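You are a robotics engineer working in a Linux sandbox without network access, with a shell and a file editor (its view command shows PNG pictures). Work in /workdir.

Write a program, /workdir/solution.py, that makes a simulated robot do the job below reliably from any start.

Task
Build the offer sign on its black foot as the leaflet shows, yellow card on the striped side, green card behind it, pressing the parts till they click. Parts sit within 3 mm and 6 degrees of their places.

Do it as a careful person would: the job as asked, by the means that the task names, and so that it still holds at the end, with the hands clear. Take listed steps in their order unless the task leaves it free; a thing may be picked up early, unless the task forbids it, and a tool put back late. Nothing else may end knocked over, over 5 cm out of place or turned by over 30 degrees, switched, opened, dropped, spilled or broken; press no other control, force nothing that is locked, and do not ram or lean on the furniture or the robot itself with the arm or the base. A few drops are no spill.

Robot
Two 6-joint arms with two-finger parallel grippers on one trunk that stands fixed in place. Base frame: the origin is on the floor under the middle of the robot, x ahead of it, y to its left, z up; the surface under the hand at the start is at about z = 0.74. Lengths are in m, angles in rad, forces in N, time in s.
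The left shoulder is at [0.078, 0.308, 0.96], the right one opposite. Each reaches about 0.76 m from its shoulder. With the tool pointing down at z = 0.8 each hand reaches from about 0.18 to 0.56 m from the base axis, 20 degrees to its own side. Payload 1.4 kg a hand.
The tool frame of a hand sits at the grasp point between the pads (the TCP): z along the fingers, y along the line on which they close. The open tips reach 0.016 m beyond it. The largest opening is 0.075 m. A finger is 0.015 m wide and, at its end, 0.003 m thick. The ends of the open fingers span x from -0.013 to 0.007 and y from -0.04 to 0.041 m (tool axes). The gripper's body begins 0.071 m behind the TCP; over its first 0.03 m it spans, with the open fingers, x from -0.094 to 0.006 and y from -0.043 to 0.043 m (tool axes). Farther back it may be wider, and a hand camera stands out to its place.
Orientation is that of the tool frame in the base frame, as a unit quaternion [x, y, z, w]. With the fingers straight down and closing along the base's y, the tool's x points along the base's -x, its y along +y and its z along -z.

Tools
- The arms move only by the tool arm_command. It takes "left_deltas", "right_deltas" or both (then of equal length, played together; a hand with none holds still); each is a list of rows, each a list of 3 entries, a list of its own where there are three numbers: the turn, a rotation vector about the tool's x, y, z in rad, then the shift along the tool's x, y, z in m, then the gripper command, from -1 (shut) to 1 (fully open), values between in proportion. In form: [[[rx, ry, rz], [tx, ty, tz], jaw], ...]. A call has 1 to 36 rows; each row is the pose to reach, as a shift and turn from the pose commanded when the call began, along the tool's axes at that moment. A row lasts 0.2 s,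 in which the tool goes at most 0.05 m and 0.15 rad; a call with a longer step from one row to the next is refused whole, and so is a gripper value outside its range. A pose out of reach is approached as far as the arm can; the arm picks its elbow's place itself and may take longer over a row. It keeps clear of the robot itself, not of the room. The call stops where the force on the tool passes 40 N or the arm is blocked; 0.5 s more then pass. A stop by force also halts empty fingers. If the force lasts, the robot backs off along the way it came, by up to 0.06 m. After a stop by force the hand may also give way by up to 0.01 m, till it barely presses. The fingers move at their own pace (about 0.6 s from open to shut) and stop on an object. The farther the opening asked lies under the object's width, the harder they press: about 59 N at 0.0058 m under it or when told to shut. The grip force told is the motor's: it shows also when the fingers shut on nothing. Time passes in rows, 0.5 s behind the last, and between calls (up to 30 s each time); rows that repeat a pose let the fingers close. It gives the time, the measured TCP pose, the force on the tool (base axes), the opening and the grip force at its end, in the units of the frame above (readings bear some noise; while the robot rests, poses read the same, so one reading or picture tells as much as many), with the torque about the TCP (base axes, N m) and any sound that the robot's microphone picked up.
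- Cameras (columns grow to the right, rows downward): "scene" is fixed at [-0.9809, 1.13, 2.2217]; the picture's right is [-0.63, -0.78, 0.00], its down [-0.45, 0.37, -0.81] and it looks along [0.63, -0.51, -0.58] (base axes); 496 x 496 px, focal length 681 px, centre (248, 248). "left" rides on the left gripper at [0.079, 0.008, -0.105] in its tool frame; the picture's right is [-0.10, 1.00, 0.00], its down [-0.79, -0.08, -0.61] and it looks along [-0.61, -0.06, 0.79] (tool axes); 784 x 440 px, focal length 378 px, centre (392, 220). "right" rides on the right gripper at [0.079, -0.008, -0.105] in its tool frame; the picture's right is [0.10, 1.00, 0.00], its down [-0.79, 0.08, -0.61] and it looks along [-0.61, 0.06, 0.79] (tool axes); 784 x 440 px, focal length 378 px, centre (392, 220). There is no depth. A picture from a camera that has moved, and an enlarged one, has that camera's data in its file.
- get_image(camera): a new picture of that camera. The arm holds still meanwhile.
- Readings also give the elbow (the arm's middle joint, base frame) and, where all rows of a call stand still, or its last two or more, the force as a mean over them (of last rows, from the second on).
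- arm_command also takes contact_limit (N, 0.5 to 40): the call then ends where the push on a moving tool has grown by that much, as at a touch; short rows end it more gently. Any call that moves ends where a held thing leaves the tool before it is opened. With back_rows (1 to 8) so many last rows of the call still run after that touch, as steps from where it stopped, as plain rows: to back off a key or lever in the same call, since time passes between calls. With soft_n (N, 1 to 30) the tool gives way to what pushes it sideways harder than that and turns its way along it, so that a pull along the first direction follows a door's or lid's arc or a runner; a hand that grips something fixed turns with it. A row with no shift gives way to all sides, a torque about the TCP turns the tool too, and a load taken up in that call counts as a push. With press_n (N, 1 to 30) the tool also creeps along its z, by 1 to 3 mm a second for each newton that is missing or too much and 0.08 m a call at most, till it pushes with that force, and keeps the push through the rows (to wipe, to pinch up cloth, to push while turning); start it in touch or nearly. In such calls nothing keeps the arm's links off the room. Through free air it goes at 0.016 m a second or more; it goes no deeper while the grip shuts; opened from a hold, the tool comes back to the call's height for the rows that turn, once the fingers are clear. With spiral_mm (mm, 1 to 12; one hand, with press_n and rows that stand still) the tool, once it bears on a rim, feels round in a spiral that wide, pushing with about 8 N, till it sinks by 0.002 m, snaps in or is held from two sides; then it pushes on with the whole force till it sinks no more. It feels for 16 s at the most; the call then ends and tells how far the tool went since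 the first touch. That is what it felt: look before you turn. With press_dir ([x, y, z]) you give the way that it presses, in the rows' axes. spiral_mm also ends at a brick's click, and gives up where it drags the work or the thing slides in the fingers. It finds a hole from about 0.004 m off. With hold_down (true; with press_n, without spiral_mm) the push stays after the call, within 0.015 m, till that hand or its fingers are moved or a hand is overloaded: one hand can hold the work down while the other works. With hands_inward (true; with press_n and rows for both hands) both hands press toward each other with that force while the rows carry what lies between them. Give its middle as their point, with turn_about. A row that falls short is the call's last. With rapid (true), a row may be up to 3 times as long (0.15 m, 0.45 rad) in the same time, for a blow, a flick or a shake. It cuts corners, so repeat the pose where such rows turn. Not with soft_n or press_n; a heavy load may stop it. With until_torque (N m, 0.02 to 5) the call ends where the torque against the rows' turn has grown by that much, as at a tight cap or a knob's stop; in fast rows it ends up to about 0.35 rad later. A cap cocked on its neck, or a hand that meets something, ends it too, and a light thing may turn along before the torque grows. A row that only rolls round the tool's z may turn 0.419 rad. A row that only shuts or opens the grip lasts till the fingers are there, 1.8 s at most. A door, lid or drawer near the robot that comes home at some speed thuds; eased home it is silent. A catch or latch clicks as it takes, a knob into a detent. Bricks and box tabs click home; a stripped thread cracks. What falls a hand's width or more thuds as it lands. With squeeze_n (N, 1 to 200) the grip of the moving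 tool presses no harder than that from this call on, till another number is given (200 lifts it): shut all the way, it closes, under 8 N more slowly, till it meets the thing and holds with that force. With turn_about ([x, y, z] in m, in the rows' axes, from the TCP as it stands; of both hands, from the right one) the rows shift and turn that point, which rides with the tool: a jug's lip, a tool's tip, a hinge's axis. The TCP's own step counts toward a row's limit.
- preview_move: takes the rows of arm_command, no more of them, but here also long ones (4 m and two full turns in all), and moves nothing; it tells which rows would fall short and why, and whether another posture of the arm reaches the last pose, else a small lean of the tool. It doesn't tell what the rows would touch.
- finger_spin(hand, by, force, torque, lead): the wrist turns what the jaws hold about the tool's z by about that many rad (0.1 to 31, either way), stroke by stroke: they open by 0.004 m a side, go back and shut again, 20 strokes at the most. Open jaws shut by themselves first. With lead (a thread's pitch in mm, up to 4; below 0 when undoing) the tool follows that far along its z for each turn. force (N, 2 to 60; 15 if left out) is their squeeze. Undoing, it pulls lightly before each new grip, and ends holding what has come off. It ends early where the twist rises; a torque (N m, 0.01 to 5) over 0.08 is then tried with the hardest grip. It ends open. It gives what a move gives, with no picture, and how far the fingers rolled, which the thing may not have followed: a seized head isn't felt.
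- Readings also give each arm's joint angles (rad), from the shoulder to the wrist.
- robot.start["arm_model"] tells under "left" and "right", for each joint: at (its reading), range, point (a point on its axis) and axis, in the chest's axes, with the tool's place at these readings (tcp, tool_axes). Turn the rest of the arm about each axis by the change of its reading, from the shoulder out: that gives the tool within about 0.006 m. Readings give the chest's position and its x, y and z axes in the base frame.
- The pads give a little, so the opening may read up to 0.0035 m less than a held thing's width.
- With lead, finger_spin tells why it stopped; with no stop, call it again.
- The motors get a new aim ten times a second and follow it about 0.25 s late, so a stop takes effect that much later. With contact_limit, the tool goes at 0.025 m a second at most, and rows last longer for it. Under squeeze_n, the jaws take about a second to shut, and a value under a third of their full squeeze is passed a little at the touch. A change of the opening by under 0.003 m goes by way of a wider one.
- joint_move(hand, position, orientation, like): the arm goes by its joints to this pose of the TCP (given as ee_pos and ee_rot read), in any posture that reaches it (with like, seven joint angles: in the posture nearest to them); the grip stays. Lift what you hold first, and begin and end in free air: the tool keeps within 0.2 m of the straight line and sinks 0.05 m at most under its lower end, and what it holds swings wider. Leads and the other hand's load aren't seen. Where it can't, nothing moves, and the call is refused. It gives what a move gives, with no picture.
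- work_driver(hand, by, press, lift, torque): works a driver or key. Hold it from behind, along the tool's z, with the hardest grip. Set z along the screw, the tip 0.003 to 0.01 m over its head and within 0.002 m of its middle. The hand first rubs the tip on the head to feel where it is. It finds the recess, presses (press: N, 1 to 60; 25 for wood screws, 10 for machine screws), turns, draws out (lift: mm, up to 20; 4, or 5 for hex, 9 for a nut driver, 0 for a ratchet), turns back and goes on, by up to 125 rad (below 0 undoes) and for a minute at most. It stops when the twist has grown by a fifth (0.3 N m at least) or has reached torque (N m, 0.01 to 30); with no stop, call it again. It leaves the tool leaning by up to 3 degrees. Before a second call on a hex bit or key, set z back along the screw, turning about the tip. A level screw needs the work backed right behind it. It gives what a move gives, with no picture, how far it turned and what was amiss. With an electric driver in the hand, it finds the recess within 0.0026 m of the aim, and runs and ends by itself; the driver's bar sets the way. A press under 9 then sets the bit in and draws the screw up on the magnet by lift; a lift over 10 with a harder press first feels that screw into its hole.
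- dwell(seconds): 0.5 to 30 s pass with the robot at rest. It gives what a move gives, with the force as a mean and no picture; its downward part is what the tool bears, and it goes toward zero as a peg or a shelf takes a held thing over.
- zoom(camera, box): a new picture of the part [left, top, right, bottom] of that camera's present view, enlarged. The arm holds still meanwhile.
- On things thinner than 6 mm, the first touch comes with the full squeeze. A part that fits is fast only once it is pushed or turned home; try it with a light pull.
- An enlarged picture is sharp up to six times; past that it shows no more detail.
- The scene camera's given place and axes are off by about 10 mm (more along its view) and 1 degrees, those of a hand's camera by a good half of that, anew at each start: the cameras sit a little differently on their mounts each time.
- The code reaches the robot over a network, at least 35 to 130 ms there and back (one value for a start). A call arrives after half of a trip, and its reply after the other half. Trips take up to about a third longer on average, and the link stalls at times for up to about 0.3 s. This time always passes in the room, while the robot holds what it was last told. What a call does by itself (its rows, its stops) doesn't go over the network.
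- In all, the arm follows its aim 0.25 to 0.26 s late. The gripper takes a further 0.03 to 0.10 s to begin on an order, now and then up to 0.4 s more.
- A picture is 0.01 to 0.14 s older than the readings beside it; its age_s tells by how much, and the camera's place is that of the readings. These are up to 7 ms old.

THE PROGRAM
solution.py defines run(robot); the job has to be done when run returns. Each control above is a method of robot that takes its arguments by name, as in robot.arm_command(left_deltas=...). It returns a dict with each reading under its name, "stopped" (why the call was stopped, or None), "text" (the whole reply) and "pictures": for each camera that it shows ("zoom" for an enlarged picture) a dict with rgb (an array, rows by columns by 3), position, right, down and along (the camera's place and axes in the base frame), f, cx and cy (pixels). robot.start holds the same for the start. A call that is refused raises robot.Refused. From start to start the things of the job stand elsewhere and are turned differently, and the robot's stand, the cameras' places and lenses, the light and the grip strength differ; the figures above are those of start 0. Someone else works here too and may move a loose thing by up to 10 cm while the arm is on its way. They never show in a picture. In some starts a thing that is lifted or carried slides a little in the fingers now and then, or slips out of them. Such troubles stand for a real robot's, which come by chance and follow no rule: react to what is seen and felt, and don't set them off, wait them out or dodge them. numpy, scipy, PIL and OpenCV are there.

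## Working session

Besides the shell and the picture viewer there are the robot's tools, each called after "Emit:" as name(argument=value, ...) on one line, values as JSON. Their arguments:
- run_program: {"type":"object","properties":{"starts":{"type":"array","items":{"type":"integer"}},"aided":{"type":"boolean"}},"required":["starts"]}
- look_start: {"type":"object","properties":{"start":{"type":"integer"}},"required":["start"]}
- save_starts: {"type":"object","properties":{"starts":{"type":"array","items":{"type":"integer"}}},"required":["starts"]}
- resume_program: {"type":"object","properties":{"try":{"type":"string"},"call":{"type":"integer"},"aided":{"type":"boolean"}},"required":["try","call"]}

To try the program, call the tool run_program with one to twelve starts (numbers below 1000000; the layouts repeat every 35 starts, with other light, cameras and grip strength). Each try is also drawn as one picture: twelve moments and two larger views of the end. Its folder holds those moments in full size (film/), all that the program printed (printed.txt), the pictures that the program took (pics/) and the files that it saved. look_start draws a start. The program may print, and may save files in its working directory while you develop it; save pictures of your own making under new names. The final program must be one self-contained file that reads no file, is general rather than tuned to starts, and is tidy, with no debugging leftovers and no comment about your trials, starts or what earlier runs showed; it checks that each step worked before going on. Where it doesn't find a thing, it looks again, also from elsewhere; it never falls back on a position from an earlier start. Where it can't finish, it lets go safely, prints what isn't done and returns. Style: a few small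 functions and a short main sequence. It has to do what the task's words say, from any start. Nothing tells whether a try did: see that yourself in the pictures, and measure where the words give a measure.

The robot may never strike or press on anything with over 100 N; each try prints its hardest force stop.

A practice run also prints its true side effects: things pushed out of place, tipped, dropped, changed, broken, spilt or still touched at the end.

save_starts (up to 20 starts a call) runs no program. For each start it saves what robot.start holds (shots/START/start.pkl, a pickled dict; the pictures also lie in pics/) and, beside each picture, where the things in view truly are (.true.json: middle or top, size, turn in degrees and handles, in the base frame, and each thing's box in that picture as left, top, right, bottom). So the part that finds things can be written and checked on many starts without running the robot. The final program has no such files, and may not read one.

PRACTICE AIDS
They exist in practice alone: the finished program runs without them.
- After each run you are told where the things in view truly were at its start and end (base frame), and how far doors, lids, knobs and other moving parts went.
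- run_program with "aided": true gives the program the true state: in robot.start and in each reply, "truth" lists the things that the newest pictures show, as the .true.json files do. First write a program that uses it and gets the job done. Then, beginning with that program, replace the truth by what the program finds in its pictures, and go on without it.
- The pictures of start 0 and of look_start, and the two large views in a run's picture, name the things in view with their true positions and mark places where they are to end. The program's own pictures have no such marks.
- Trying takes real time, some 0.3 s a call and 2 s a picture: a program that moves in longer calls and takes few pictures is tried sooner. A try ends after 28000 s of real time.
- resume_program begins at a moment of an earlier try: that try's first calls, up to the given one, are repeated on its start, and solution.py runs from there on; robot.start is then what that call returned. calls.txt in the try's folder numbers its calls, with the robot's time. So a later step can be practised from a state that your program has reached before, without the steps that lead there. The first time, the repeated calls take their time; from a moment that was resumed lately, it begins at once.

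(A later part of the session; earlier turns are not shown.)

```bash
cd /workdir; cmp solution.py dev/old/solution_final_062.py && echo same; ls runs/062_start1011 runs/062_start1011/film; for d in runs/062_*; do echo "$d joint_move: $(grep -c joint_move $d/calls.txt) at $(grep joint_move $d/calls.txt | cut -d' ' -f1 | tr '\n' ' ') get_image at $(grep get_image $d/calls.txt | cut -d' ' -f1 | tr '\n' ' ')"; done; python3 - <<'E'
from PIL import Image,ImageDraw
import glob,os
im=Image.new('RGB',(1568,440*3))
for r,s in enumerate((1002,1006,1011)):
    fs=sorted(glob.glob(f'/workdir/runs/062_start{s}/pics/*.png'),key=lambda f:int(os.path.basename(f).split('_')[0]))[-2:]
    for k,f in enumerate(fs):
        p=Image.open(f).rotate(180);ImageDraw.Draw(p).text((4,4),f'{s} {os.path.basename(f)}',fill=(255,255,0));im.paste(p,(784*k,440*r))
im.save('/workdir/dev/v.png')
E
```

```text
same
runs/062_start1011:
calls.txt
film
film.png
pics
printed.txt
solution.py

runs/062_start1011/film:
00_0s.png
01_34s.png
02_80s.png
03_109s.png
04_133s.png
05_178s.png
06_216s.png
07_272s.png
08_325s.png
09_407s.png
10_478s.png
11_595s.png
runs/062_start1000 joint_move: 2 at 53 54  get_image at 2 11 15 18 29 33 58 61 264 266 269 365 369 
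runs/062_start1001 joint_move: 0 at  get_image at 2 11 14 17 230 308 313 
runs/062_start1002 joint_move: 2 at 259 260  get_image at 2 11 14 17 131 134 137 141 146 149 152 206 208 212 264 271 324 328 331 
runs/062_start1003 joint_move: 0 at  get_image at 2 11 14 17 37 42 60 65 108 115 118 179 181 187 277 279 284 364 369 
runs/062_start1004 joint_move: 0 at  get_image at 2 11 16 19 209 211 214 297 300 321 326 329 
runs/062_start1005 joint_move: 0 at  get_image at 2 10 14 17 125 127 210 289 293 
runs/062_start1006 joint_move: 3 at 189 281 282  get_image at 2 10 14 17 190 192 196 286 289 291 296 
runs/062_start1007 joint_move: 0 at  get_image at 2 10 14 17 213 217 299 303 306 
runs/062_start1008 joint_move: 0 at  get_image at 2 11 15 18 200 202 205 282 287 
runs/062_start1009 joint_move: 0 at  get_image at 2 10 14 17 37 42 45 50 142 145 149 153 158 161 170 220 222 225 313 317 
runs/062_start1010 joint_move: 0 at  get_image at 2 9 13 17 218 220 222 313 319 322 
runs/062_start1011 joint_move: 0 at  get_image at 2 10 14 17 39 45 130 138 201 204 206 253 257 283 287 290 
```

View /workdir/dev/v.png

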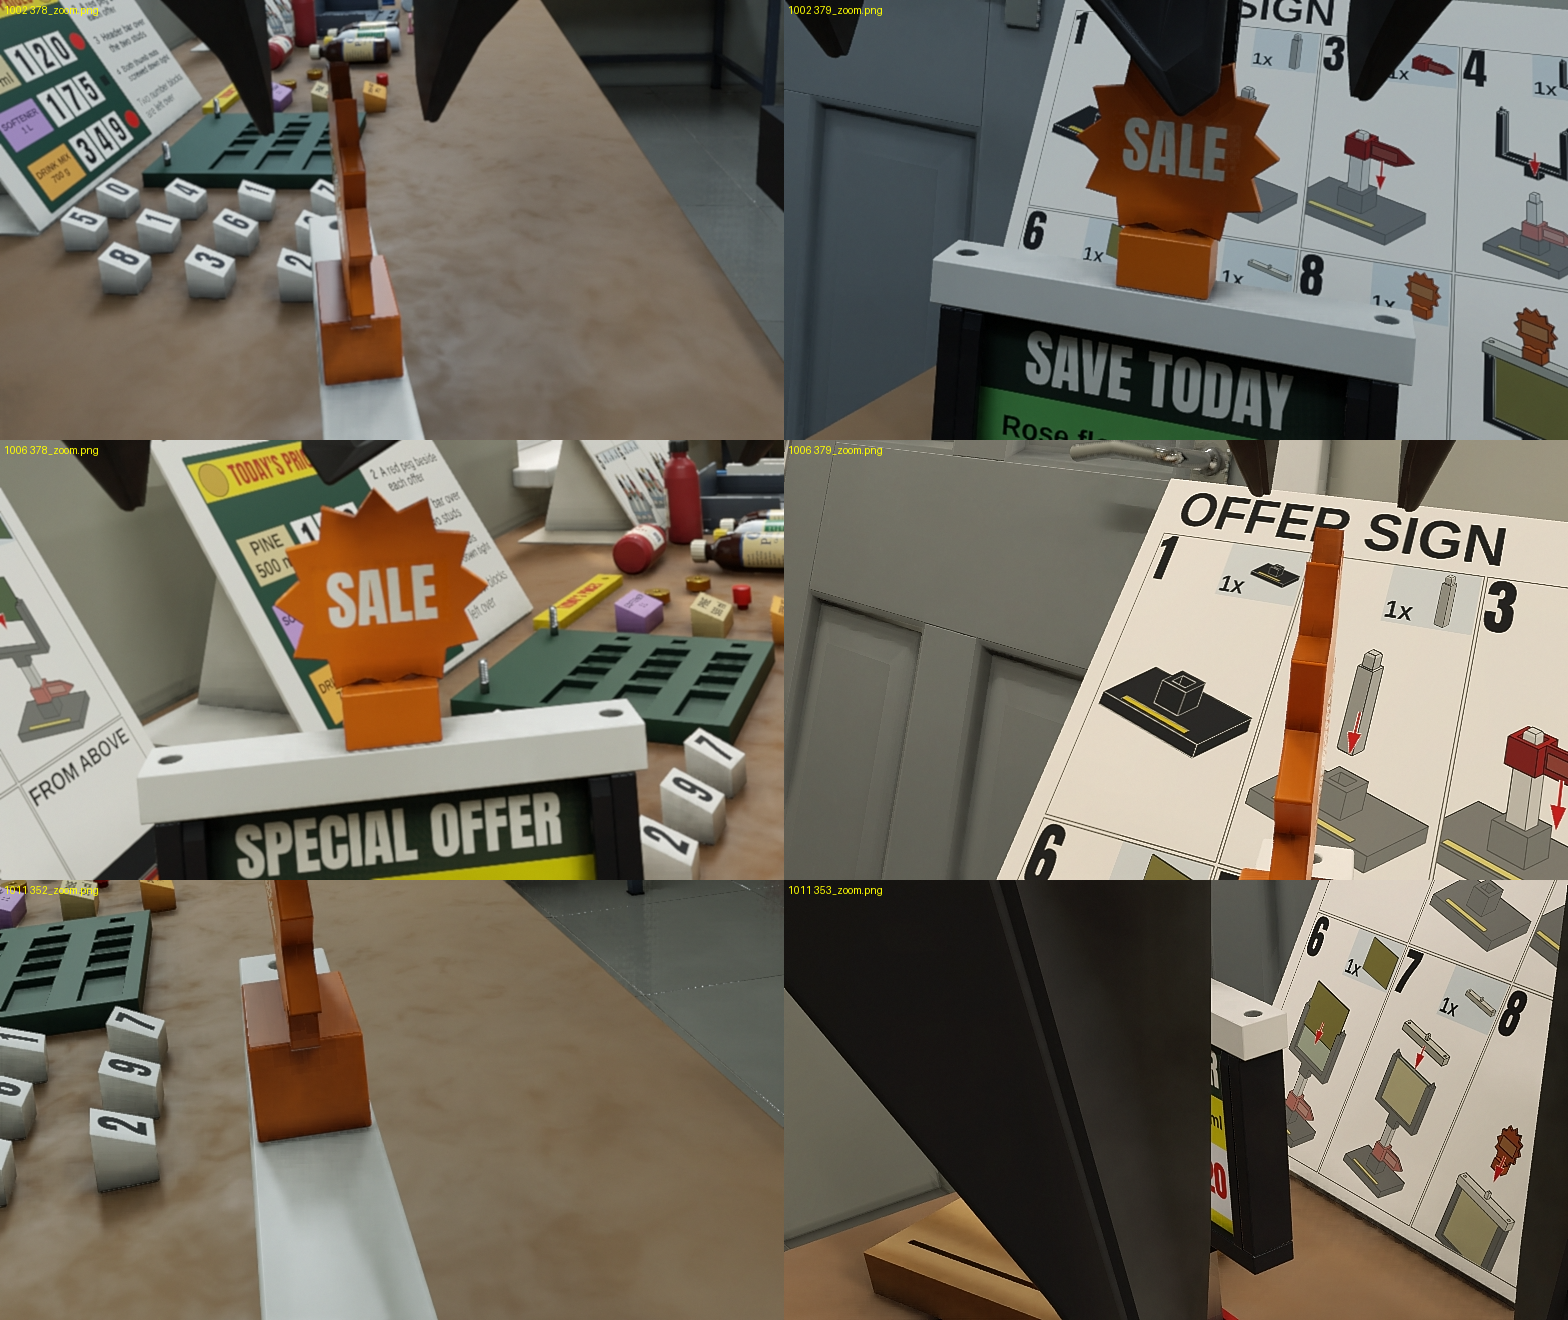

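View /workdir/runs/062_start1011/film.png

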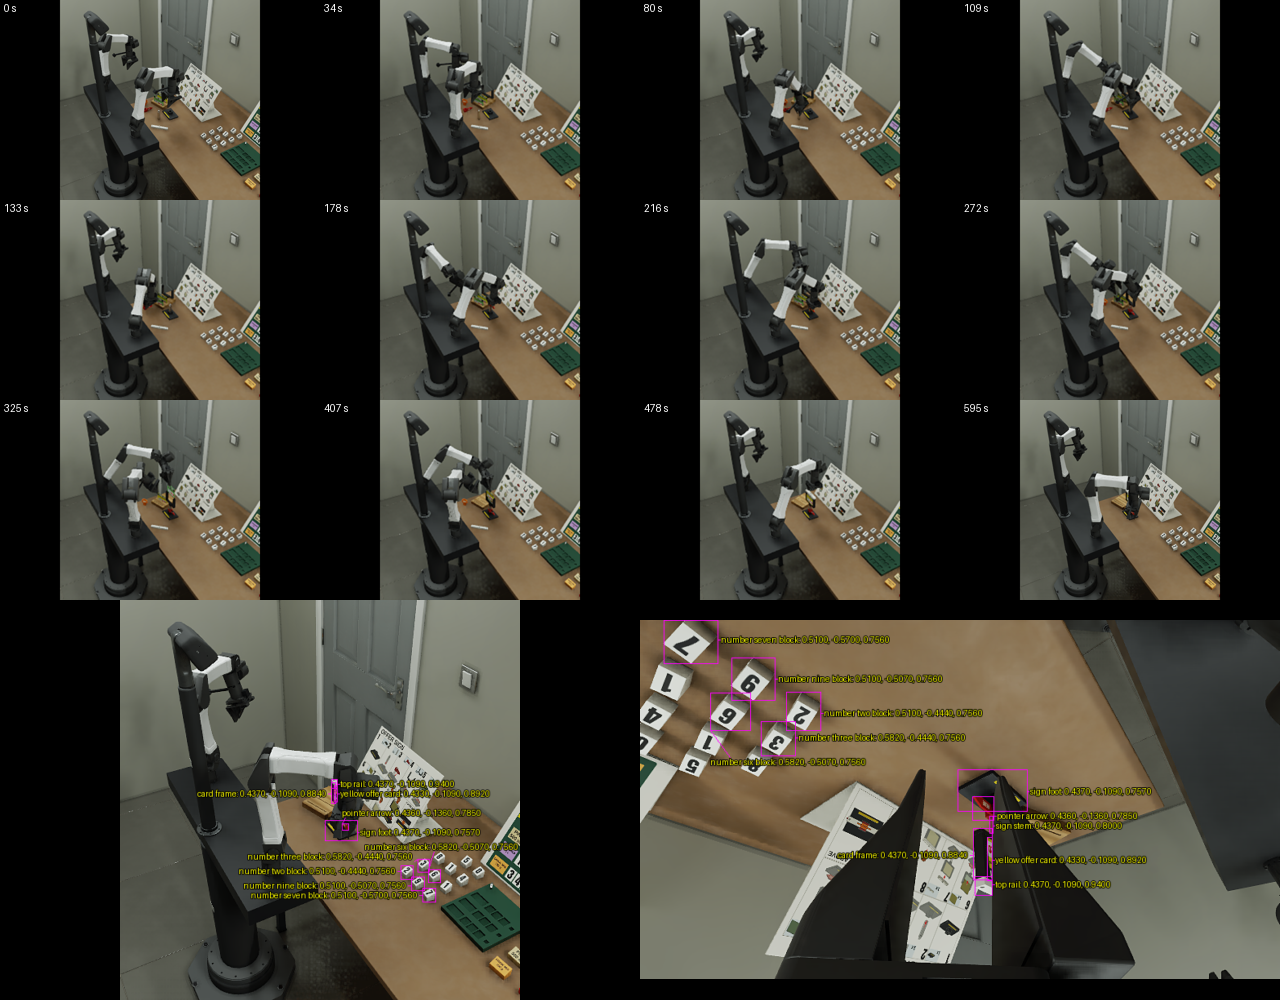

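```bash
cd /workdir; cat > dev/fpics.py <<'E'
"""fpics.py run:call ...: pictures of a final-build run at (or just after) these calls"""
from PIL import Image,ImageDraw
import glob,os,sys
def table(run):
    fs=[f for f in sorted(glob.glob(f'/workdir/runs/{run}/pics/*.png'),key=lambda f:int(os.path.basename(f).split('_')[0])) if not os.path.basename(f).startswith('000')]
    calls=[int(l.split()[0]) for l in open(f'/workdir/runs/{run}/calls.txt') if l.split()[-1] in ('zoom','get_image')]
    assert len(fs)==len(calls),(len(fs),len(calls))
    return list(zip(calls,fs))
if __name__=='__main__':
    items=[]
    for a in sys.argv[1:]:
        run,c=a.split(':'); items.append((run,)+next(x for x in table(run) if x[0]>=int(c)))
    w,h=522,293
    im=Image.new('RGB',(3*w,h*((len(items)+2)//3)))
    for k,(run,c,f) in enumerate(items):
        p=Image.open(f).rotate(180).resize((w,h));ImageDraw.Draw(p).text((4,4),f'{run[-4:]} call {c}',fill=(255,255,0));im.paste(p,(w*(k%3),h*(k//3)))
    im.save('/workdir/dev/v.png')
E
p(){ sed -n "$2,$3p" runs/062_start$1/calls.txt | awk '{printf "%s:%s(%s) ",$1,substr($4,1,4),$2}'; echo; echo; }; p 1000 42 66; p 1002 248 276; p 1006 270 300
python3 dev/fpics.py 062_start1000:49 062_start1000:55 062_start1000:58 062_start1002:254 062_start1002:261 062_start1002:264 062_start1006:276 062_start1006:283 062_start1006:286 062_start1002:238 062_start1002:241 062_start1011:186 062_start1011:189 062_start1011:209 062_start1011:210
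```

```text
42:zoom(132.5) 43:arm_(134.1) 44:arm_(135.1) 45:zoom(135.2) 46:arm_(136.2) 47:arm_(137.0) 48:arm_(138.6) 49:arm_(141.4) 50:zoom(141.5) 51:zoom(141.5) 52:arm_(144.8) 53:join(145.6) 54:join(146.3) 55:arm_(147.9) 56:arm_(151.6) 57:arm_(153.4) 58:get_(153.4) 59:zoom(155.1) 60:arm_(160.0) 61:get_(160.1) 62:zoom(160.4) 63:zoom(160.5) 64:arm_(163.9) 65:arm_(167.1) 66:arm_(193.0) 

248:arm_(412.7) 249:zoom(412.7) 250:arm_(414.2) 251:zoom(414.3) 252:arm_(415.1) 253:arm_(415.9) 254:arm_(417.5) 255:arm_(419.3) 256:zoom(419.3) 257:zoom(419.4) 258:arm_(423.2) 259:join(423.9) 260:join(424.7) 261:arm_(426.3) 262:arm_(430.7) 263:arm_(433.9) 264:get_(434.0) 265:zoom(435.8) 266:zoom(443.6) 267:zoom(452.9) 268:zoom(454.5) 269:arm_(457.8) 270:arm_(459.6) 271:get_(459.6) 272:zoom(460.1) 273:zoom(460.3) 274:zoom(460.4) 275:arm_(463.9) 276:arm_(467.2) 

270:zoom(474.0) 271:arm_(476.1) 272:zoom(476.2) 273:arm_(477.8) 274:arm_(478.6) 275:zoom(478.7) 276:arm_(480.4) 277:arm_(482.0) 278:zoom(482.1) 279:zoom(482.2) 280:arm_(485.7) 281:join(486.5) 282:join(487.3) 283:arm_(488.9) 284:arm_(492.6) 285:arm_(494.4) 286:get_(494.5) 287:zoom(496.8) 288:arm_(503.8) 289:get_(503.9) 290:arm_(508.5) 291:get_(508.6) 292:zoom(513.6) 293:zoom(524.0) 294:zoom(526.7) 295:arm_(528.5) 296:get_(528.6) 297:zoom(528.9) 298:zoom(529.1) 299:zoom(529.2) 300:arm_(532.3) 
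```

View /workdir/dev/v.png

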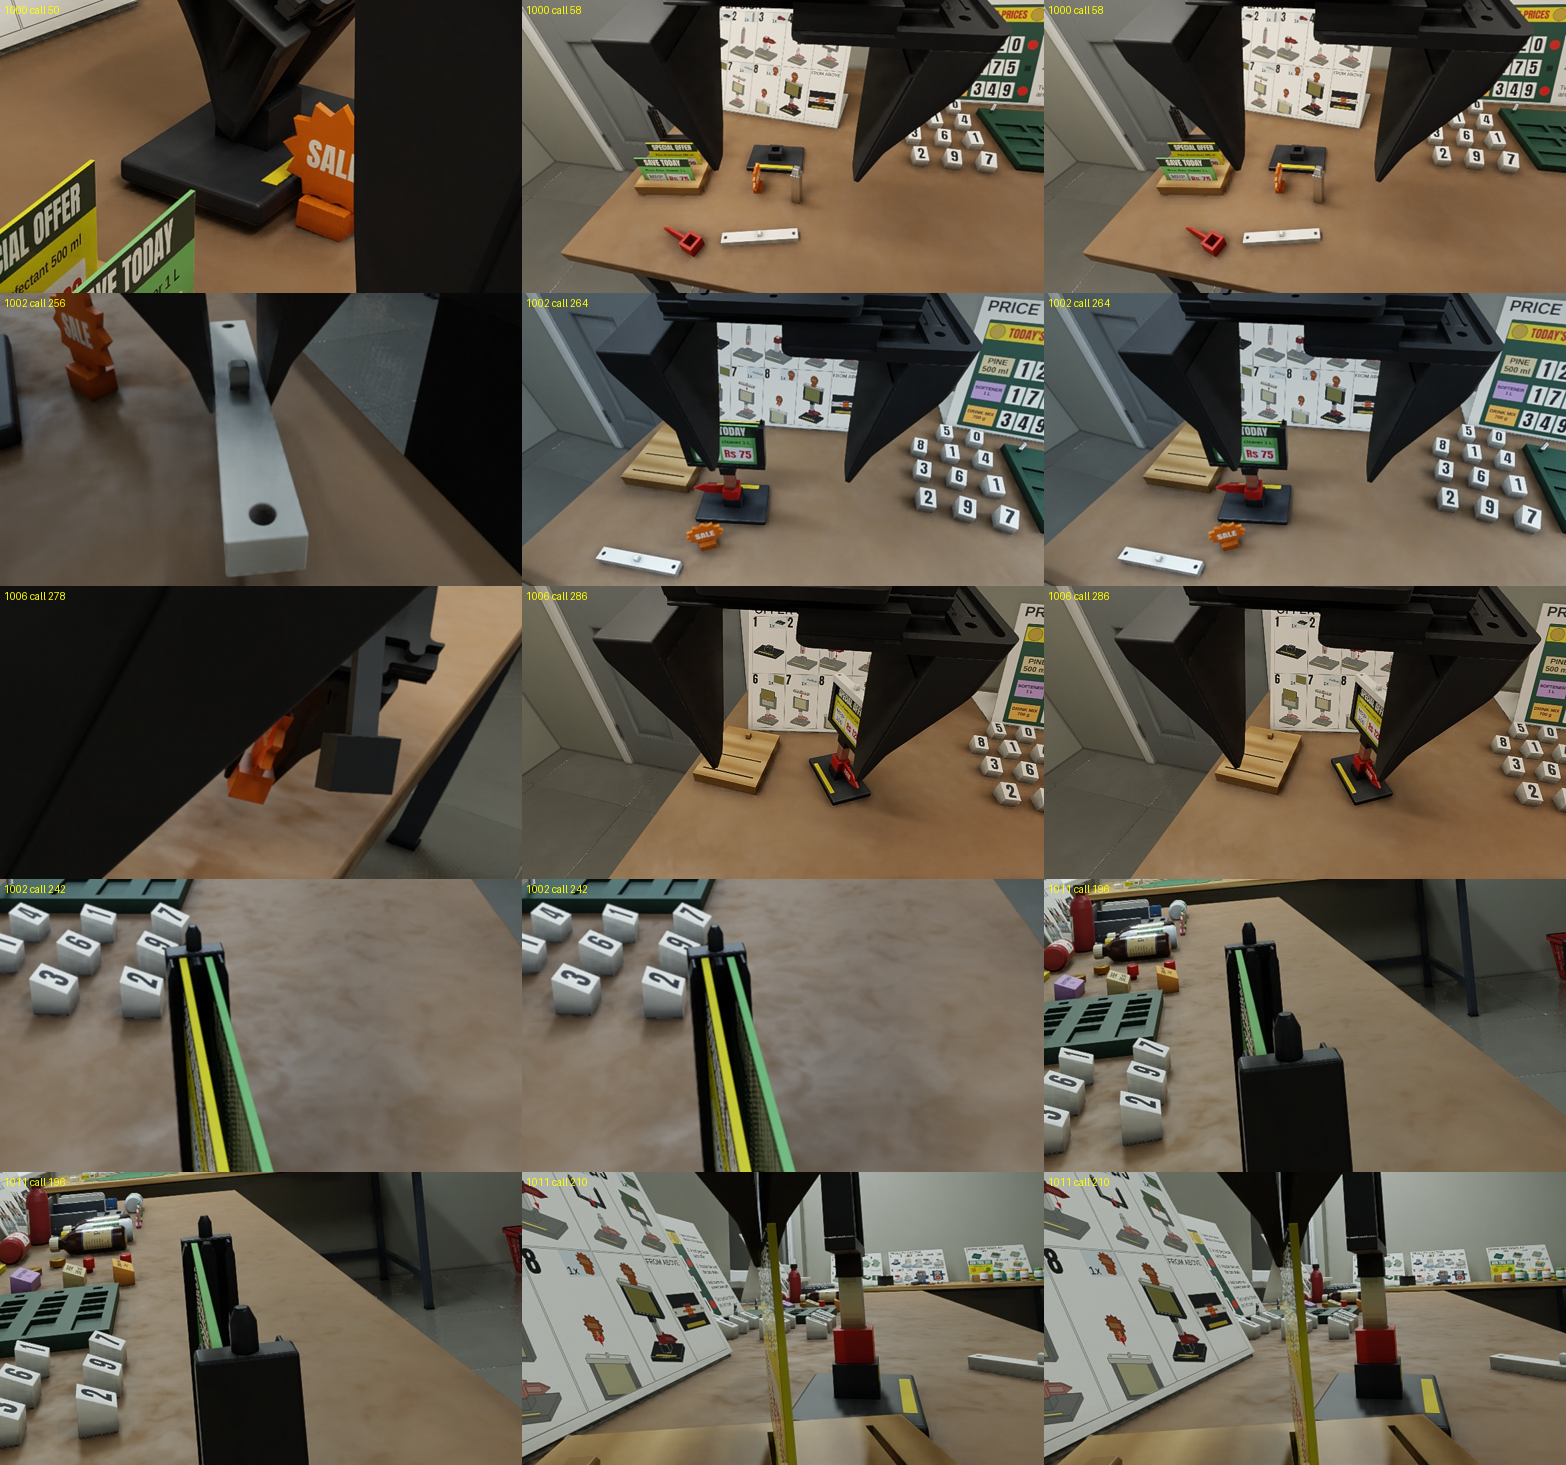

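Emit:
run_program(starts=[1017,1018,1019,1021,1022,1024,1025,1026])

```text
start 1017: the program ran to its end; ended at 569 s after 340 calls; force stops 0; side effects: none; picture: runs/063_start1017/film.png
truly, at the start (base frame, m): sign foot middle [0.509, -0.085, 0.757], turned -93.0 degrees; pointer arrow middle [0.36, 0.028, 0.751], turned 39.0 degrees; green offer card middle [0.447, 0.077, 0.782], turned -92.0 degrees; yellow offer card middle [0.492, 0.075, 0.782], turned -92.0 degrees; sign stem middle [0.425, -0.084, 0.784], turned -119.0 degrees; card frame middle [0.555, 0.073, 0.817], turned -92.0 degrees; top rail middle [0.331, -0.193, 0.75], turned 62.0 degrees; sale star middle [0.408, -0.191, 0.771], turned 133.0 degrees; parts block middle [0.505, 0.075, 0.758], turned -92.0 degrees
truly, at the end (base frame, m): sign foot middle [0.287, -0.094, 0.757], turned 44.0 degrees; pointer arrow middle [0.306, -0.075, 0.785], turned 45.0 degrees; green offer card middle [0.284, -0.092, 0.892], turned -135.0 degrees; yellow offer card middle [0.29, -0.097, 0.892], turned -135.0 degrees; sign stem middle [0.287, -0.094, 0.8], turned -135.0 degrees; card frame middle [0.287, -0.094, 0.884], turned -135.0 degrees; top rail middle [0.287, -0.094, 0.94], turned 45.0 degrees; sale star middle [0.287, -0.094, 0.973], turned -135.0 degrees; number two block middle [0.56, -0.444, 0.756], turned -85.0 degrees; number nine block middle [0.56, -0.507, 0.756], turned -94.0 degrees; number seven block middle [0.56, -0.57, 0.756], turned -99.0 degrees
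The sign is built.

start 1018: the program ran to its end; ended at 558 s after 339 calls; force stops 0; side effects: none; picture: runs/063_start1018/film.png
truly, at the start (base frame, m): sign foot middle [0.471, -0.164, 0.757], turned -15.0 degrees; pointer arrow middle [0.345, -0.09, 0.751], turned 4.0 degrees; green offer card middle [0.43, 0.004, 0.782], turned -95.0 degrees; yellow offer card middle [0.474, 0.0, 0.782], turned -95.0 degrees; sign stem middle [0.343, -0.194, 0.784], turned -91.0 degrees; card frame middle [0.538, -0.006, 0.817], turned -95.0 degrees; top rail middle [0.514, -0.303, 0.75], turned 44.0 degrees; sale star middle [0.308, 0.053, 0.771], turned -124.0 degrees; number two block middle [0.56, -0.494, 0.756], turned -85.0 degrees; number nine block middle [0.56, -0.557, 0.756], turned -94.0 degrees
truly, at the end (base frame, m): sign foot middle [0.495, -0.193, 0.757], turned 30.0 degrees; pointer arrow middle [0.518, -0.18, 0.785], turned 30.0 degrees; green offer card middle [0.493, -0.19, 0.892], turned -150.0 degrees; yellow offer card middle [0.497, -0.196, 0.892], turned -150.0 degrees; sign stem middle [0.495, -0.193, 0.8], turned -60.0 degrees; card frame middle [0.495, -0.193, 0.884], turned -150.0 degrees; top rail middle [0.495, -0.193, 0.94], turned 30.0 degrees; sale star middle [0.495, -0.193, 0.973], turned -150.0 degrees; number two block middle [0.56, -0.494, 0.756], turned -85.0 degrees; number nine block middle [0.56, -0.557, 0.756], turned -94.0 degrees
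The sign is built.

start 1019: the program ran to its end; ended at 592 s after 335 calls; force stops 0; side effects: none; picture: runs/063_start1019/film.png
truly, at the start (base frame, m): sign foot middle [0.411, 0.039, 0.757], turned 87.0 degrees; pointer arrow middle [0.247, 0.187, 0.751], turned -45.0 degrees; green offer card middle [0.333, 0.227, 0.782], turned -90.0 degrees; yellow offer card middle [0.378, 0.227, 0.782], turned -90.0 degrees; sign stem middle [0.351, -0.082, 0.784], turned -122.0 degrees; card frame middle [0.442, 0.227, 0.817], turned -90.0 degrees; top rail middle [0.361, -0.178, 0.75], turned 124.0 degrees; sale star middle [0.301, 0.081, 0.771], turned -52.0 degrees; parts block middle [0.392, 0.227, 0.758], turned -90.0 degrees; offer sign leaflet middle [0.597, 0.057, 0.873], turned -93.0 degrees; number two block middle [0.51, -0.294, 0.756], turned -85.0 degrees; number nine block middle [0.51, -0.357, 0.756], turned -94.0 degrees
truly, at the end (base frame, m): sign foot middle [0.411, 0.039, 0.757], turned 87.0 degrees; pointer arrow middle [0.413, 0.065, 0.785], turned 87.0 degrees; green offer card middle [0.408, 0.038, 0.892], turned -93.0 degrees; sign stem middle [0.411, 0.039, 0.8], turned -92.0 degrees; card frame middle [0.411, 0.039, 0.884], turned -93.0 degrees; top rail middle [0.411, 0.039, 0.94], turned 87.0 degrees; sale star middle [0.411, 0.039, 0.973], turned -93.0 degrees; number seven block middle [0.51, -0.42, 0.756], turned -99.0 degrees; parts block middle [0.392, 0.227, 0.758], turned -90.0 degrees; number nine block middle [0.51, -0.357, 0.756], turned -94.0 degrees; number two block middle [0.51, -0.294, 0.756], turned -85.0 degrees; number one block middle [0.582, -0.42, 0.756], turned -83.0 degrees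; number six block middle [0.582, -0.357, 0.756], turned -94.0 degrees
The sign is built.

start 1021: the program ran to its end; ended at 518 s after 317 calls; force stops 0; side effects: none; picture: runs/063_start1021/film.png
truly, at the start (base frame, m): sign foot middle [0.442, -0.158, 0.757], turned 116.0 degrees; pointer arrow middle [0.271, 0.026, 0.751], turned 95.0 degrees; green offer card middle [0.362, 0.02, 0.782], turned -97.0 degrees; yellow offer card middle [0.407, 0.015, 0.782], turned -97.0 degrees; sign stem middle [0.415, -0.311, 0.784], turned -117.0 degrees; card frame middle [0.47, 0.007, 0.817], turned -97.0 degrees; top rail middle [0.295, -0.241, 0.75], turned -77.0 degrees; sale star middle [0.563, -0.026, 0.771], turned -95.0 degrees; number two block middle [0.51, -0.494, 0.756], turned -85.0 degrees; parts block middle [0.42, 0.013, 0.758], turned -97.0 degrees; number nine block middle [0.51, -0.557, 0.756], turned -94.0 degrees
truly, at the end (base frame, m): sign foot middle [0.442, -0.158, 0.757], turned 116.0 degrees; pointer arrow middle [0.43, -0.134, 0.785], turned 116.0 degrees; green offer card middle [0.438, -0.159, 0.892], turned -63.0 degrees; yellow offer card middle [0.445, -0.156, 0.892], turned -64.0 degrees; sign stem middle [0.442, -0.158, 0.8], turned -64.0 degrees; card frame middle [0.442, -0.158, 0.884], turned 116.0 degrees; top rail middle [0.442, -0.158, 0.94], turned 117.0 degrees; sale star middle [0.442, -0.158, 0.973], turned -64.0 degrees; number two block middle [0.51, -0.494, 0.756], turned -85.0 degrees; number nine block middle [0.51, -0.557, 0.756], turned -94.0 degrees; number seven block middle [0.51, -0.62, 0.756], turned -99.0 degrees; number three block middle [0.582, -0.494, 0.756],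 turned -91.0 degrees; number six block middle [0.582, -0.557, 0.756], turned -94.0 degrees
The sign is built.

start 1022: the program ran to its end; ended at 504 s after 278 calls; force stops 0; side effects: none; picture: runs/063_start1022/film.png
truly, at the start (base frame, m): sign foot middle [0.435, -0.054, 0.757], turned -88.0 degrees; pointer arrow middle [0.273, 0.034, 0.751], turned -127.0 degrees; green offer card middle [0.42, 0.118, 0.782], turned -100.0 degrees; yellow offer card middle [0.465, 0.111, 0.782], turned -100.0 degrees; sign stem middle [0.361, -0.061, 0.784], turned -68.0 degrees; card frame middle [0.527, 0.1, 0.817], turned -100.0 degrees; top rail middle [0.43, -0.201, 0.75], turned 122.0 degrees; sale star middle [0.323, 0.178, 0.771], turned -168.0 degrees; number two block middle [0.51, -0.394, 0.756], turned -85.0 degrees; parts block middle [0.478, 0.108, 0.758], turned -100.0 degrees; number nine block middle [0.51, -0.457, 0.756], turned -94.0 degrees
truly, at the end (base frame, m): sign foot middle [0.435, -0.054, 0.757], turned -88.0 degrees; pointer arrow middle [0.436, -0.08, 0.785], turned -88.0 degrees; green offer card middle [0.439, -0.053, 0.892], turned -88.0 degrees; yellow offer card middle [0.431, -0.054, 0.892], turned -88.0 degrees; sign stem middle [0.435, -0.054, 0.8], turned 2.0 degrees; card frame middle [0.435, -0.054, 0.884], turned -88.0 degrees; top rail middle [0.435, -0.054, 0.94], turned -88.0 degrees; sale star middle [0.435, -0.054, 0.973], turned 92.0 degrees; number nine block middle [0.51, -0.457, 0.756], turned -94.0 degrees; number two block middle [0.51, -0.394, 0.756], turned -85.0 degrees; number seven block middle [0.51, -0.52, 0.756], turned -99.0 degrees; number six block middle [0.582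, -0.457, 0.756], turned -94.0 degrees; number three block middle [0.582, -0.394, 0.756], turned -91.0 degrees; number one block middle [0.582, -0.52, 0.756], turned -83.0 degrees
The sign is built.

start 1024: the program ran to its end; ended at 590 s after 349 calls; force stops 0; side effects: none; picture: runs/063_start1024/film.png
truly, at the start (base frame, m): sign foot middle [0.48, -0.087, 0.757], turned -108.0 degrees; pointer arrow middle [0.249, -0.016, 0.751], turned 115.0 degrees; green offer card middle [0.393, 0.075, 0.782], turned -92.0 degrees; yellow offer card middle [0.438, 0.074, 0.782], turned -92.0 degrees; sign stem middle [0.397, -0.264, 0.784], turned -62.0 degrees; card frame middle [0.502, 0.072, 0.817], turned -92.0 degrees; top rail middle [0.273, -0.178, 0.75], turned 20.0 degrees; sale star middle [0.469, -0.244, 0.771], turned 72.0 degrees; number two block middle [0.51, -0.444, 0.756], turned -85.0 degrees; number nine block middle [0.51, -0.507, 0.756], turned -94.0 degrees; number three block middle [0.582, -0.444, 0.756], turned -91.0 degrees; number six block middle [0.582, -0.507, 0.756], turned -94.0 degrees; number seven block middle [0.51, -0.57, 0.756], turned -99.0 degrees; number eight block middle [0.654, -0.444, 0.756], turned -91.0 degrees; offer sign leaflet middle [0.71, -0.17, 0.873], turned -94.0 degrees; number one block middle [0.582, -0.57, 0.756], turned -83.0 degrees
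truly, at the end (base frame, m): sign foot middle [0.409, -0.085, 0.757], turned -30.0 degrees; pointer arrow middle [0.432, -0.099, 0.785], turned -29.0 degrees; green offer card middle [0.41, -0.081, 0.892], turned -30.0 degrees; yellow offer card middle [0.406, -0.089, 0.892], turned -30.0 degrees; sign stem middle [0.409, -0.085, 0.8], turned -30.0 degrees; card frame middle [0.409, -0.085, 0.884], turned -30.0 degrees; top rail middle [0.409, -0.085, 0.94], turned 150.0 degrees; sale star middle [0.409, -0.085, 0.973], turned -30.0 degrees; number two block middle [0.51, -0.444, 0.756], turned -85.0 degrees; number nine block middle [0.51, -0.507, 0.756], turned -94.0 degrees; number seven block middle [0.51, -0.57, 0.756], turned -99.0 degrees; number three block middle [0.582, -0.444, 0.756], turned -91.0 degrees; number six block middle [0.582, -0.507, 0.756], turned -94.0 degrees
The sign is built.

start 1025: the program ran to its end; ended at 556 s after 309 calls; force stops 0; side effects: none; picture: runs/063_start1025/film.png
truly, at the start (base frame, m): sign foot middle [0.457, -0.097, 0.757], turned 117.0 degrees; pointer arrow middle [0.321, -0.029, 0.751], turned 178.0 degrees; green offer card middle [0.413, 0.067, 0.782], turned -93.0 degrees; yellow offer card middle [0.458, 0.065, 0.782], turned -93.0 degrees; sign stem middle [0.407, -0.229, 0.784], turned -67.0 degrees; card frame middle [0.522, 0.062, 0.817], turned -93.0 degrees; top rail middle [0.333, -0.172, 0.75], turned 54.0 degrees; sale star middle [0.294, 0.07, 0.771], turned -144.0 degrees; number two block middle [0.56, -0.444, 0.756], turned -85.0 degrees; parts block middle [0.472, 0.064, 0.758], turned -93.0 degrees; number nine block middle [0.56, -0.507, 0.756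], turned -94.0 degrees; number three block middle [0.632, -0.444, 0.756], turned -91.0 degrees
truly, at the end (base frame, m): sign foot middle [0.457, -0.168, 0.757], turned 150.0 degrees; pointer arrow middle [0.434, -0.154, 0.785], turned 150.0 degrees; green offer card middle [0.456, -0.172, 0.892], turned 150.0 degrees; yellow offer card middle [0.459, -0.164, 0.892], turned 150.0 degrees; sign stem middle [0.457, -0.168, 0.8], turned -30.0 degrees; card frame middle [0.457, -0.168, 0.884], turned -30.0 degrees; top rail middle [0.457, -0.168, 0.94], turned -31.0 degrees; sale star middle [0.457, -0.168, 0.973], turned 150.0 degrees; number two block middle [0.56, -0.444, 0.756], turned -85.0 degrees; number nine block middle [0.56, -0.507, 0.756], turned -94.0 degrees; number seven block middle [0.56, -0.57, 0.756], turned -99.0 degrees
The sign is built.

start 1026: the program ran to its end; ended at 527 s after 315 calls; force stops 0; side effects: none; picture: runs/063_start1026/film.png
truly, at the start (base frame, m): sign foot middle [0.449, -0.13, 0.757], turned -98.0 degrees; pointer arrow middle [0.283, 0.029, 0.751], turned 53.0 degrees; green offer card middle [0.398, 0.036, 0.782], turned -97.0 degrees; yellow offer card middle [0.442, 0.031, 0.782], turned -97.0 degrees; sign stem middle [0.391, -0.27, 0.784], turned -110.0 degrees; card frame middle [0.506, 0.023, 0.817], turned -97.0 degrees; top rail middle [0.528, -0.361, 0.75], turned -117.0 degrees; sale star middle [0.551, -0.171, 0.771], turned 71.0 degrees; number two block middle [0.51, -0.494, 0.756], turned -85.0 degrees; parts block middle [0.456, 0.029, 0.758], turned -97.0 degrees; number nine block middle [0.51, -0.557, 0.756], turned -94.0 degrees
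truly, at the end (base frame, m): sign foot middle [0.408, -0.151, 0.757], turned 15.0 degrees; pointer arrow middle [0.434, -0.144, 0.785], turned 15.0 degrees; green offer card middle [0.406, -0.147, 0.892], turned -165.0 degrees; yellow offer card middle [0.409, -0.155, 0.892], turned -165.0 degrees; sign stem middle [0.408, -0.151, 0.8], turned -75.0 degrees; card frame middle [0.408, -0.151, 0.884], turned -165.0 degrees; top rail middle [0.408, -0.151, 0.94], turned -166.0 degrees; sale star middle [0.408, -0.151, 0.973], turned 14.0 degrees; number two block middle [0.51, -0.494, 0.756], turned -85.0 degrees; number nine block middle [0.51, -0.557, 0.756], turned -94.0 degrees; number seven block middle [0.51, -0.62, 0.756], turned -99.0 degrees; number three block middle [0.582, -0.494, 0.756], turned -91.0 degrees; number six block middle [0.582, -0.557, 0.756], turned -94.0 degrees
The sign is built.
```

```bash
cd /workdir; cmp solution.py dev/old/solution_final_062.py && echo same; wc -l solution.py; for d in runs/063_*; do echo $d; grep -n joint_move $d/calls.txt; tail -3 $d/printed.txt; done
```

```text
same
2005 solution.py
runs/063_start1017
The sign is built.
runs/063_start1018
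The sign is built.
runs/063_start1019
The sign is built.
runs/063_start1021
The sign is built.
runs/063_start1022
The sign is built.
runs/063_start1024
The sign is built.
runs/063_start1025
The sign is built.
runs/063_start1026
The sign is built.
```

```bash
cd /workdir; ls runs/063_start1019 runs/063_start1019/film; ls runs/063_start1019/pics | tail -12; cat dev/fpics.py
```

```text
runs/063_start1019:
calls.txt
film
film.png
pics
printed.txt
solution.py

runs/063_start1019/film:
00_0s.png
01_26s.png
02_74s.png
03_99s.png
04_124s.png
05_160s.png
06_199s.png
07_251s.png
08_326s.png
09_403s.png
10_474s.png
11_592s.png
352_zoom.json
352_zoom.png
357_zoom.json
357_zoom.png
359_zoom.json
359_zoom.png
362_zoom.json
362_zoom.png
371_zoom.json
371_zoom.png
372_zoom.json
372_zoom.png
"""fpics.py run:call ...: pictures of a final-build run at (or just after) these calls"""
from PIL import Image,ImageDraw
import glob,os,sys
def table(run):
    fs=[f for f in sorted(glob.glob(f'/workdir/runs/{run}/pics/*.png'),key=lambda f:int(os.path.basename(f).split('_')[0])) if not os.path.basename(f).startswith('000')]
    calls=[int(l.split()[0]) for l in open(f'/workdir/runs/{run}/calls.txt') if l.split()[-1] in ('zoom','get_image')]
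    assert len(fs)==len(calls),(len(fs),len(calls))
    return list(zip(calls,fs))
if __name__=='__main__':
    items=[]
    for a in sys.argv[1:]:
        run,c=a.split(':'); items.append((run,)+next(x for x in table(run) if x[0]>=int(c)))
    w,h=522,293
    im=Image.new('RGB',(3*w,h*((len(items)+2)//3)))
    for k,(run,c,f) in enumerate(items):
        p=Image.open(f).rotate(180).resize((w,h));ImageDraw.Draw(p).text((4,4),f'{run[-4:]} call {c}',fill=(255,255,0));im.paste(p,(w*(k%3),h*(k//3)))
    im.save('/workdir/dev/v.png')
```

View /workdir/runs/063_start1019/film.png

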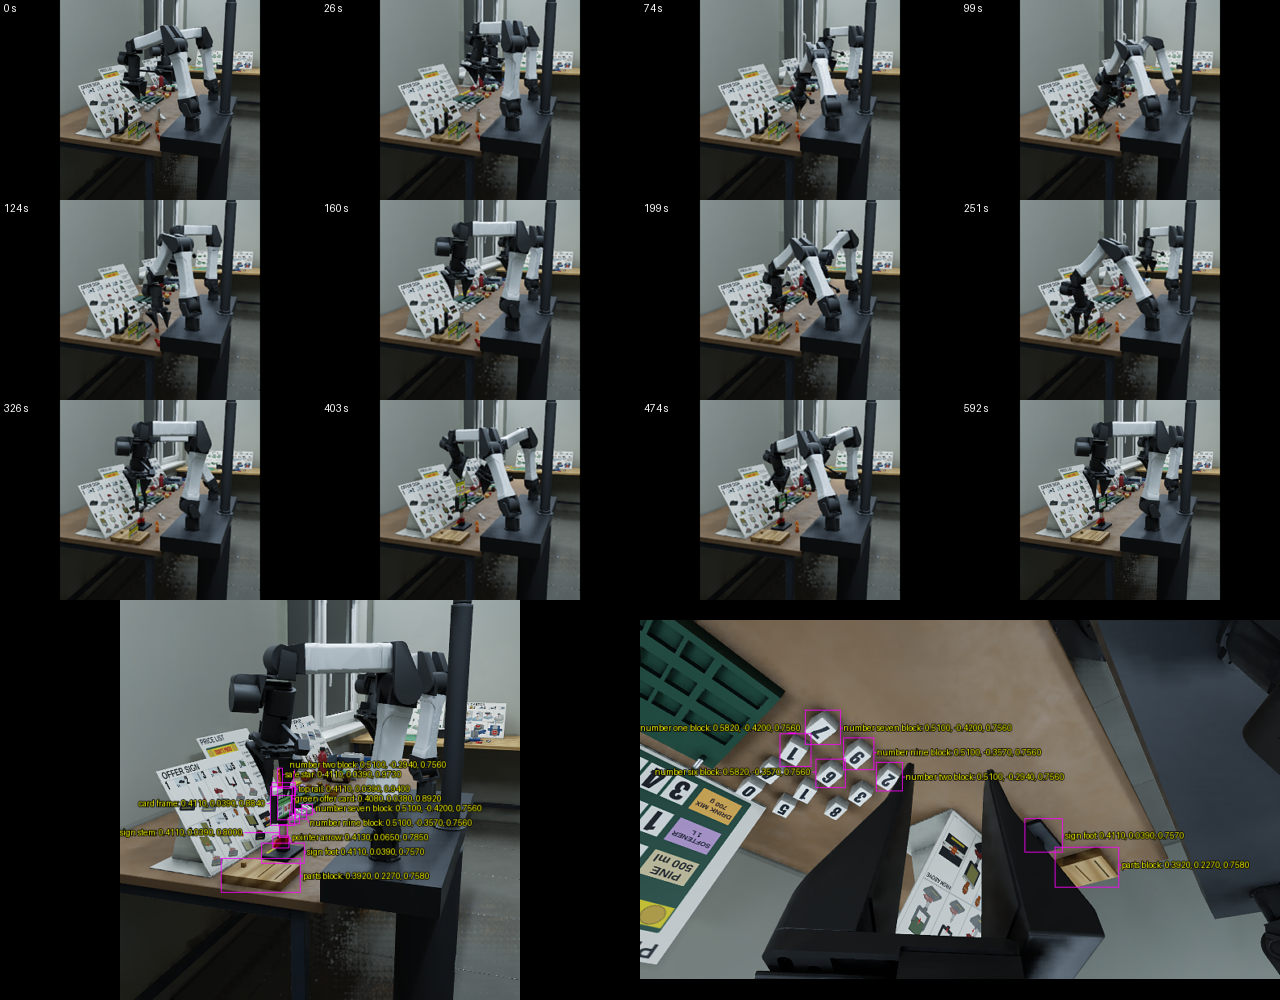

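```bash
cd /workdir; tail -25 runs/063_start1019/calls.txt
```

```text
311 544.5 s arm_command
312 544.5 s zoom
313 544.5 s zoom
314 551.6 s arm_command
315 553.2 s arm_command
316 565.0 s arm_command
317 565.0 s zoom
318 567.1 s arm_command
319 567.2 s zoom
320 568.6 s arm_command
321 569.4 s arm_command
322 569.4 s zoom
323 570.4 s arm_command
324 571.1 s arm_command
325 572.7 s arm_command
326 575.8 s arm_command
327 577.6 s arm_command
328 578.5 s arm_command
329 580.1 s arm_command
330 582.0 s arm_command
331 582.1 s zoom
332 582.1 s zoom
333 584.8 s arm_command
334 587.6 s arm_command
335 592.4 s arm_command
```

```bash
cd /workdir; python3 dev/fpics.py 063_start1019:225 063_start1019:240 063_start1019:255 063_start1019:275 063_start1019:295 063_start1019:317 063_start1019:322 063_start1019:331 063_start1019:332
```

```text
(no output)
```

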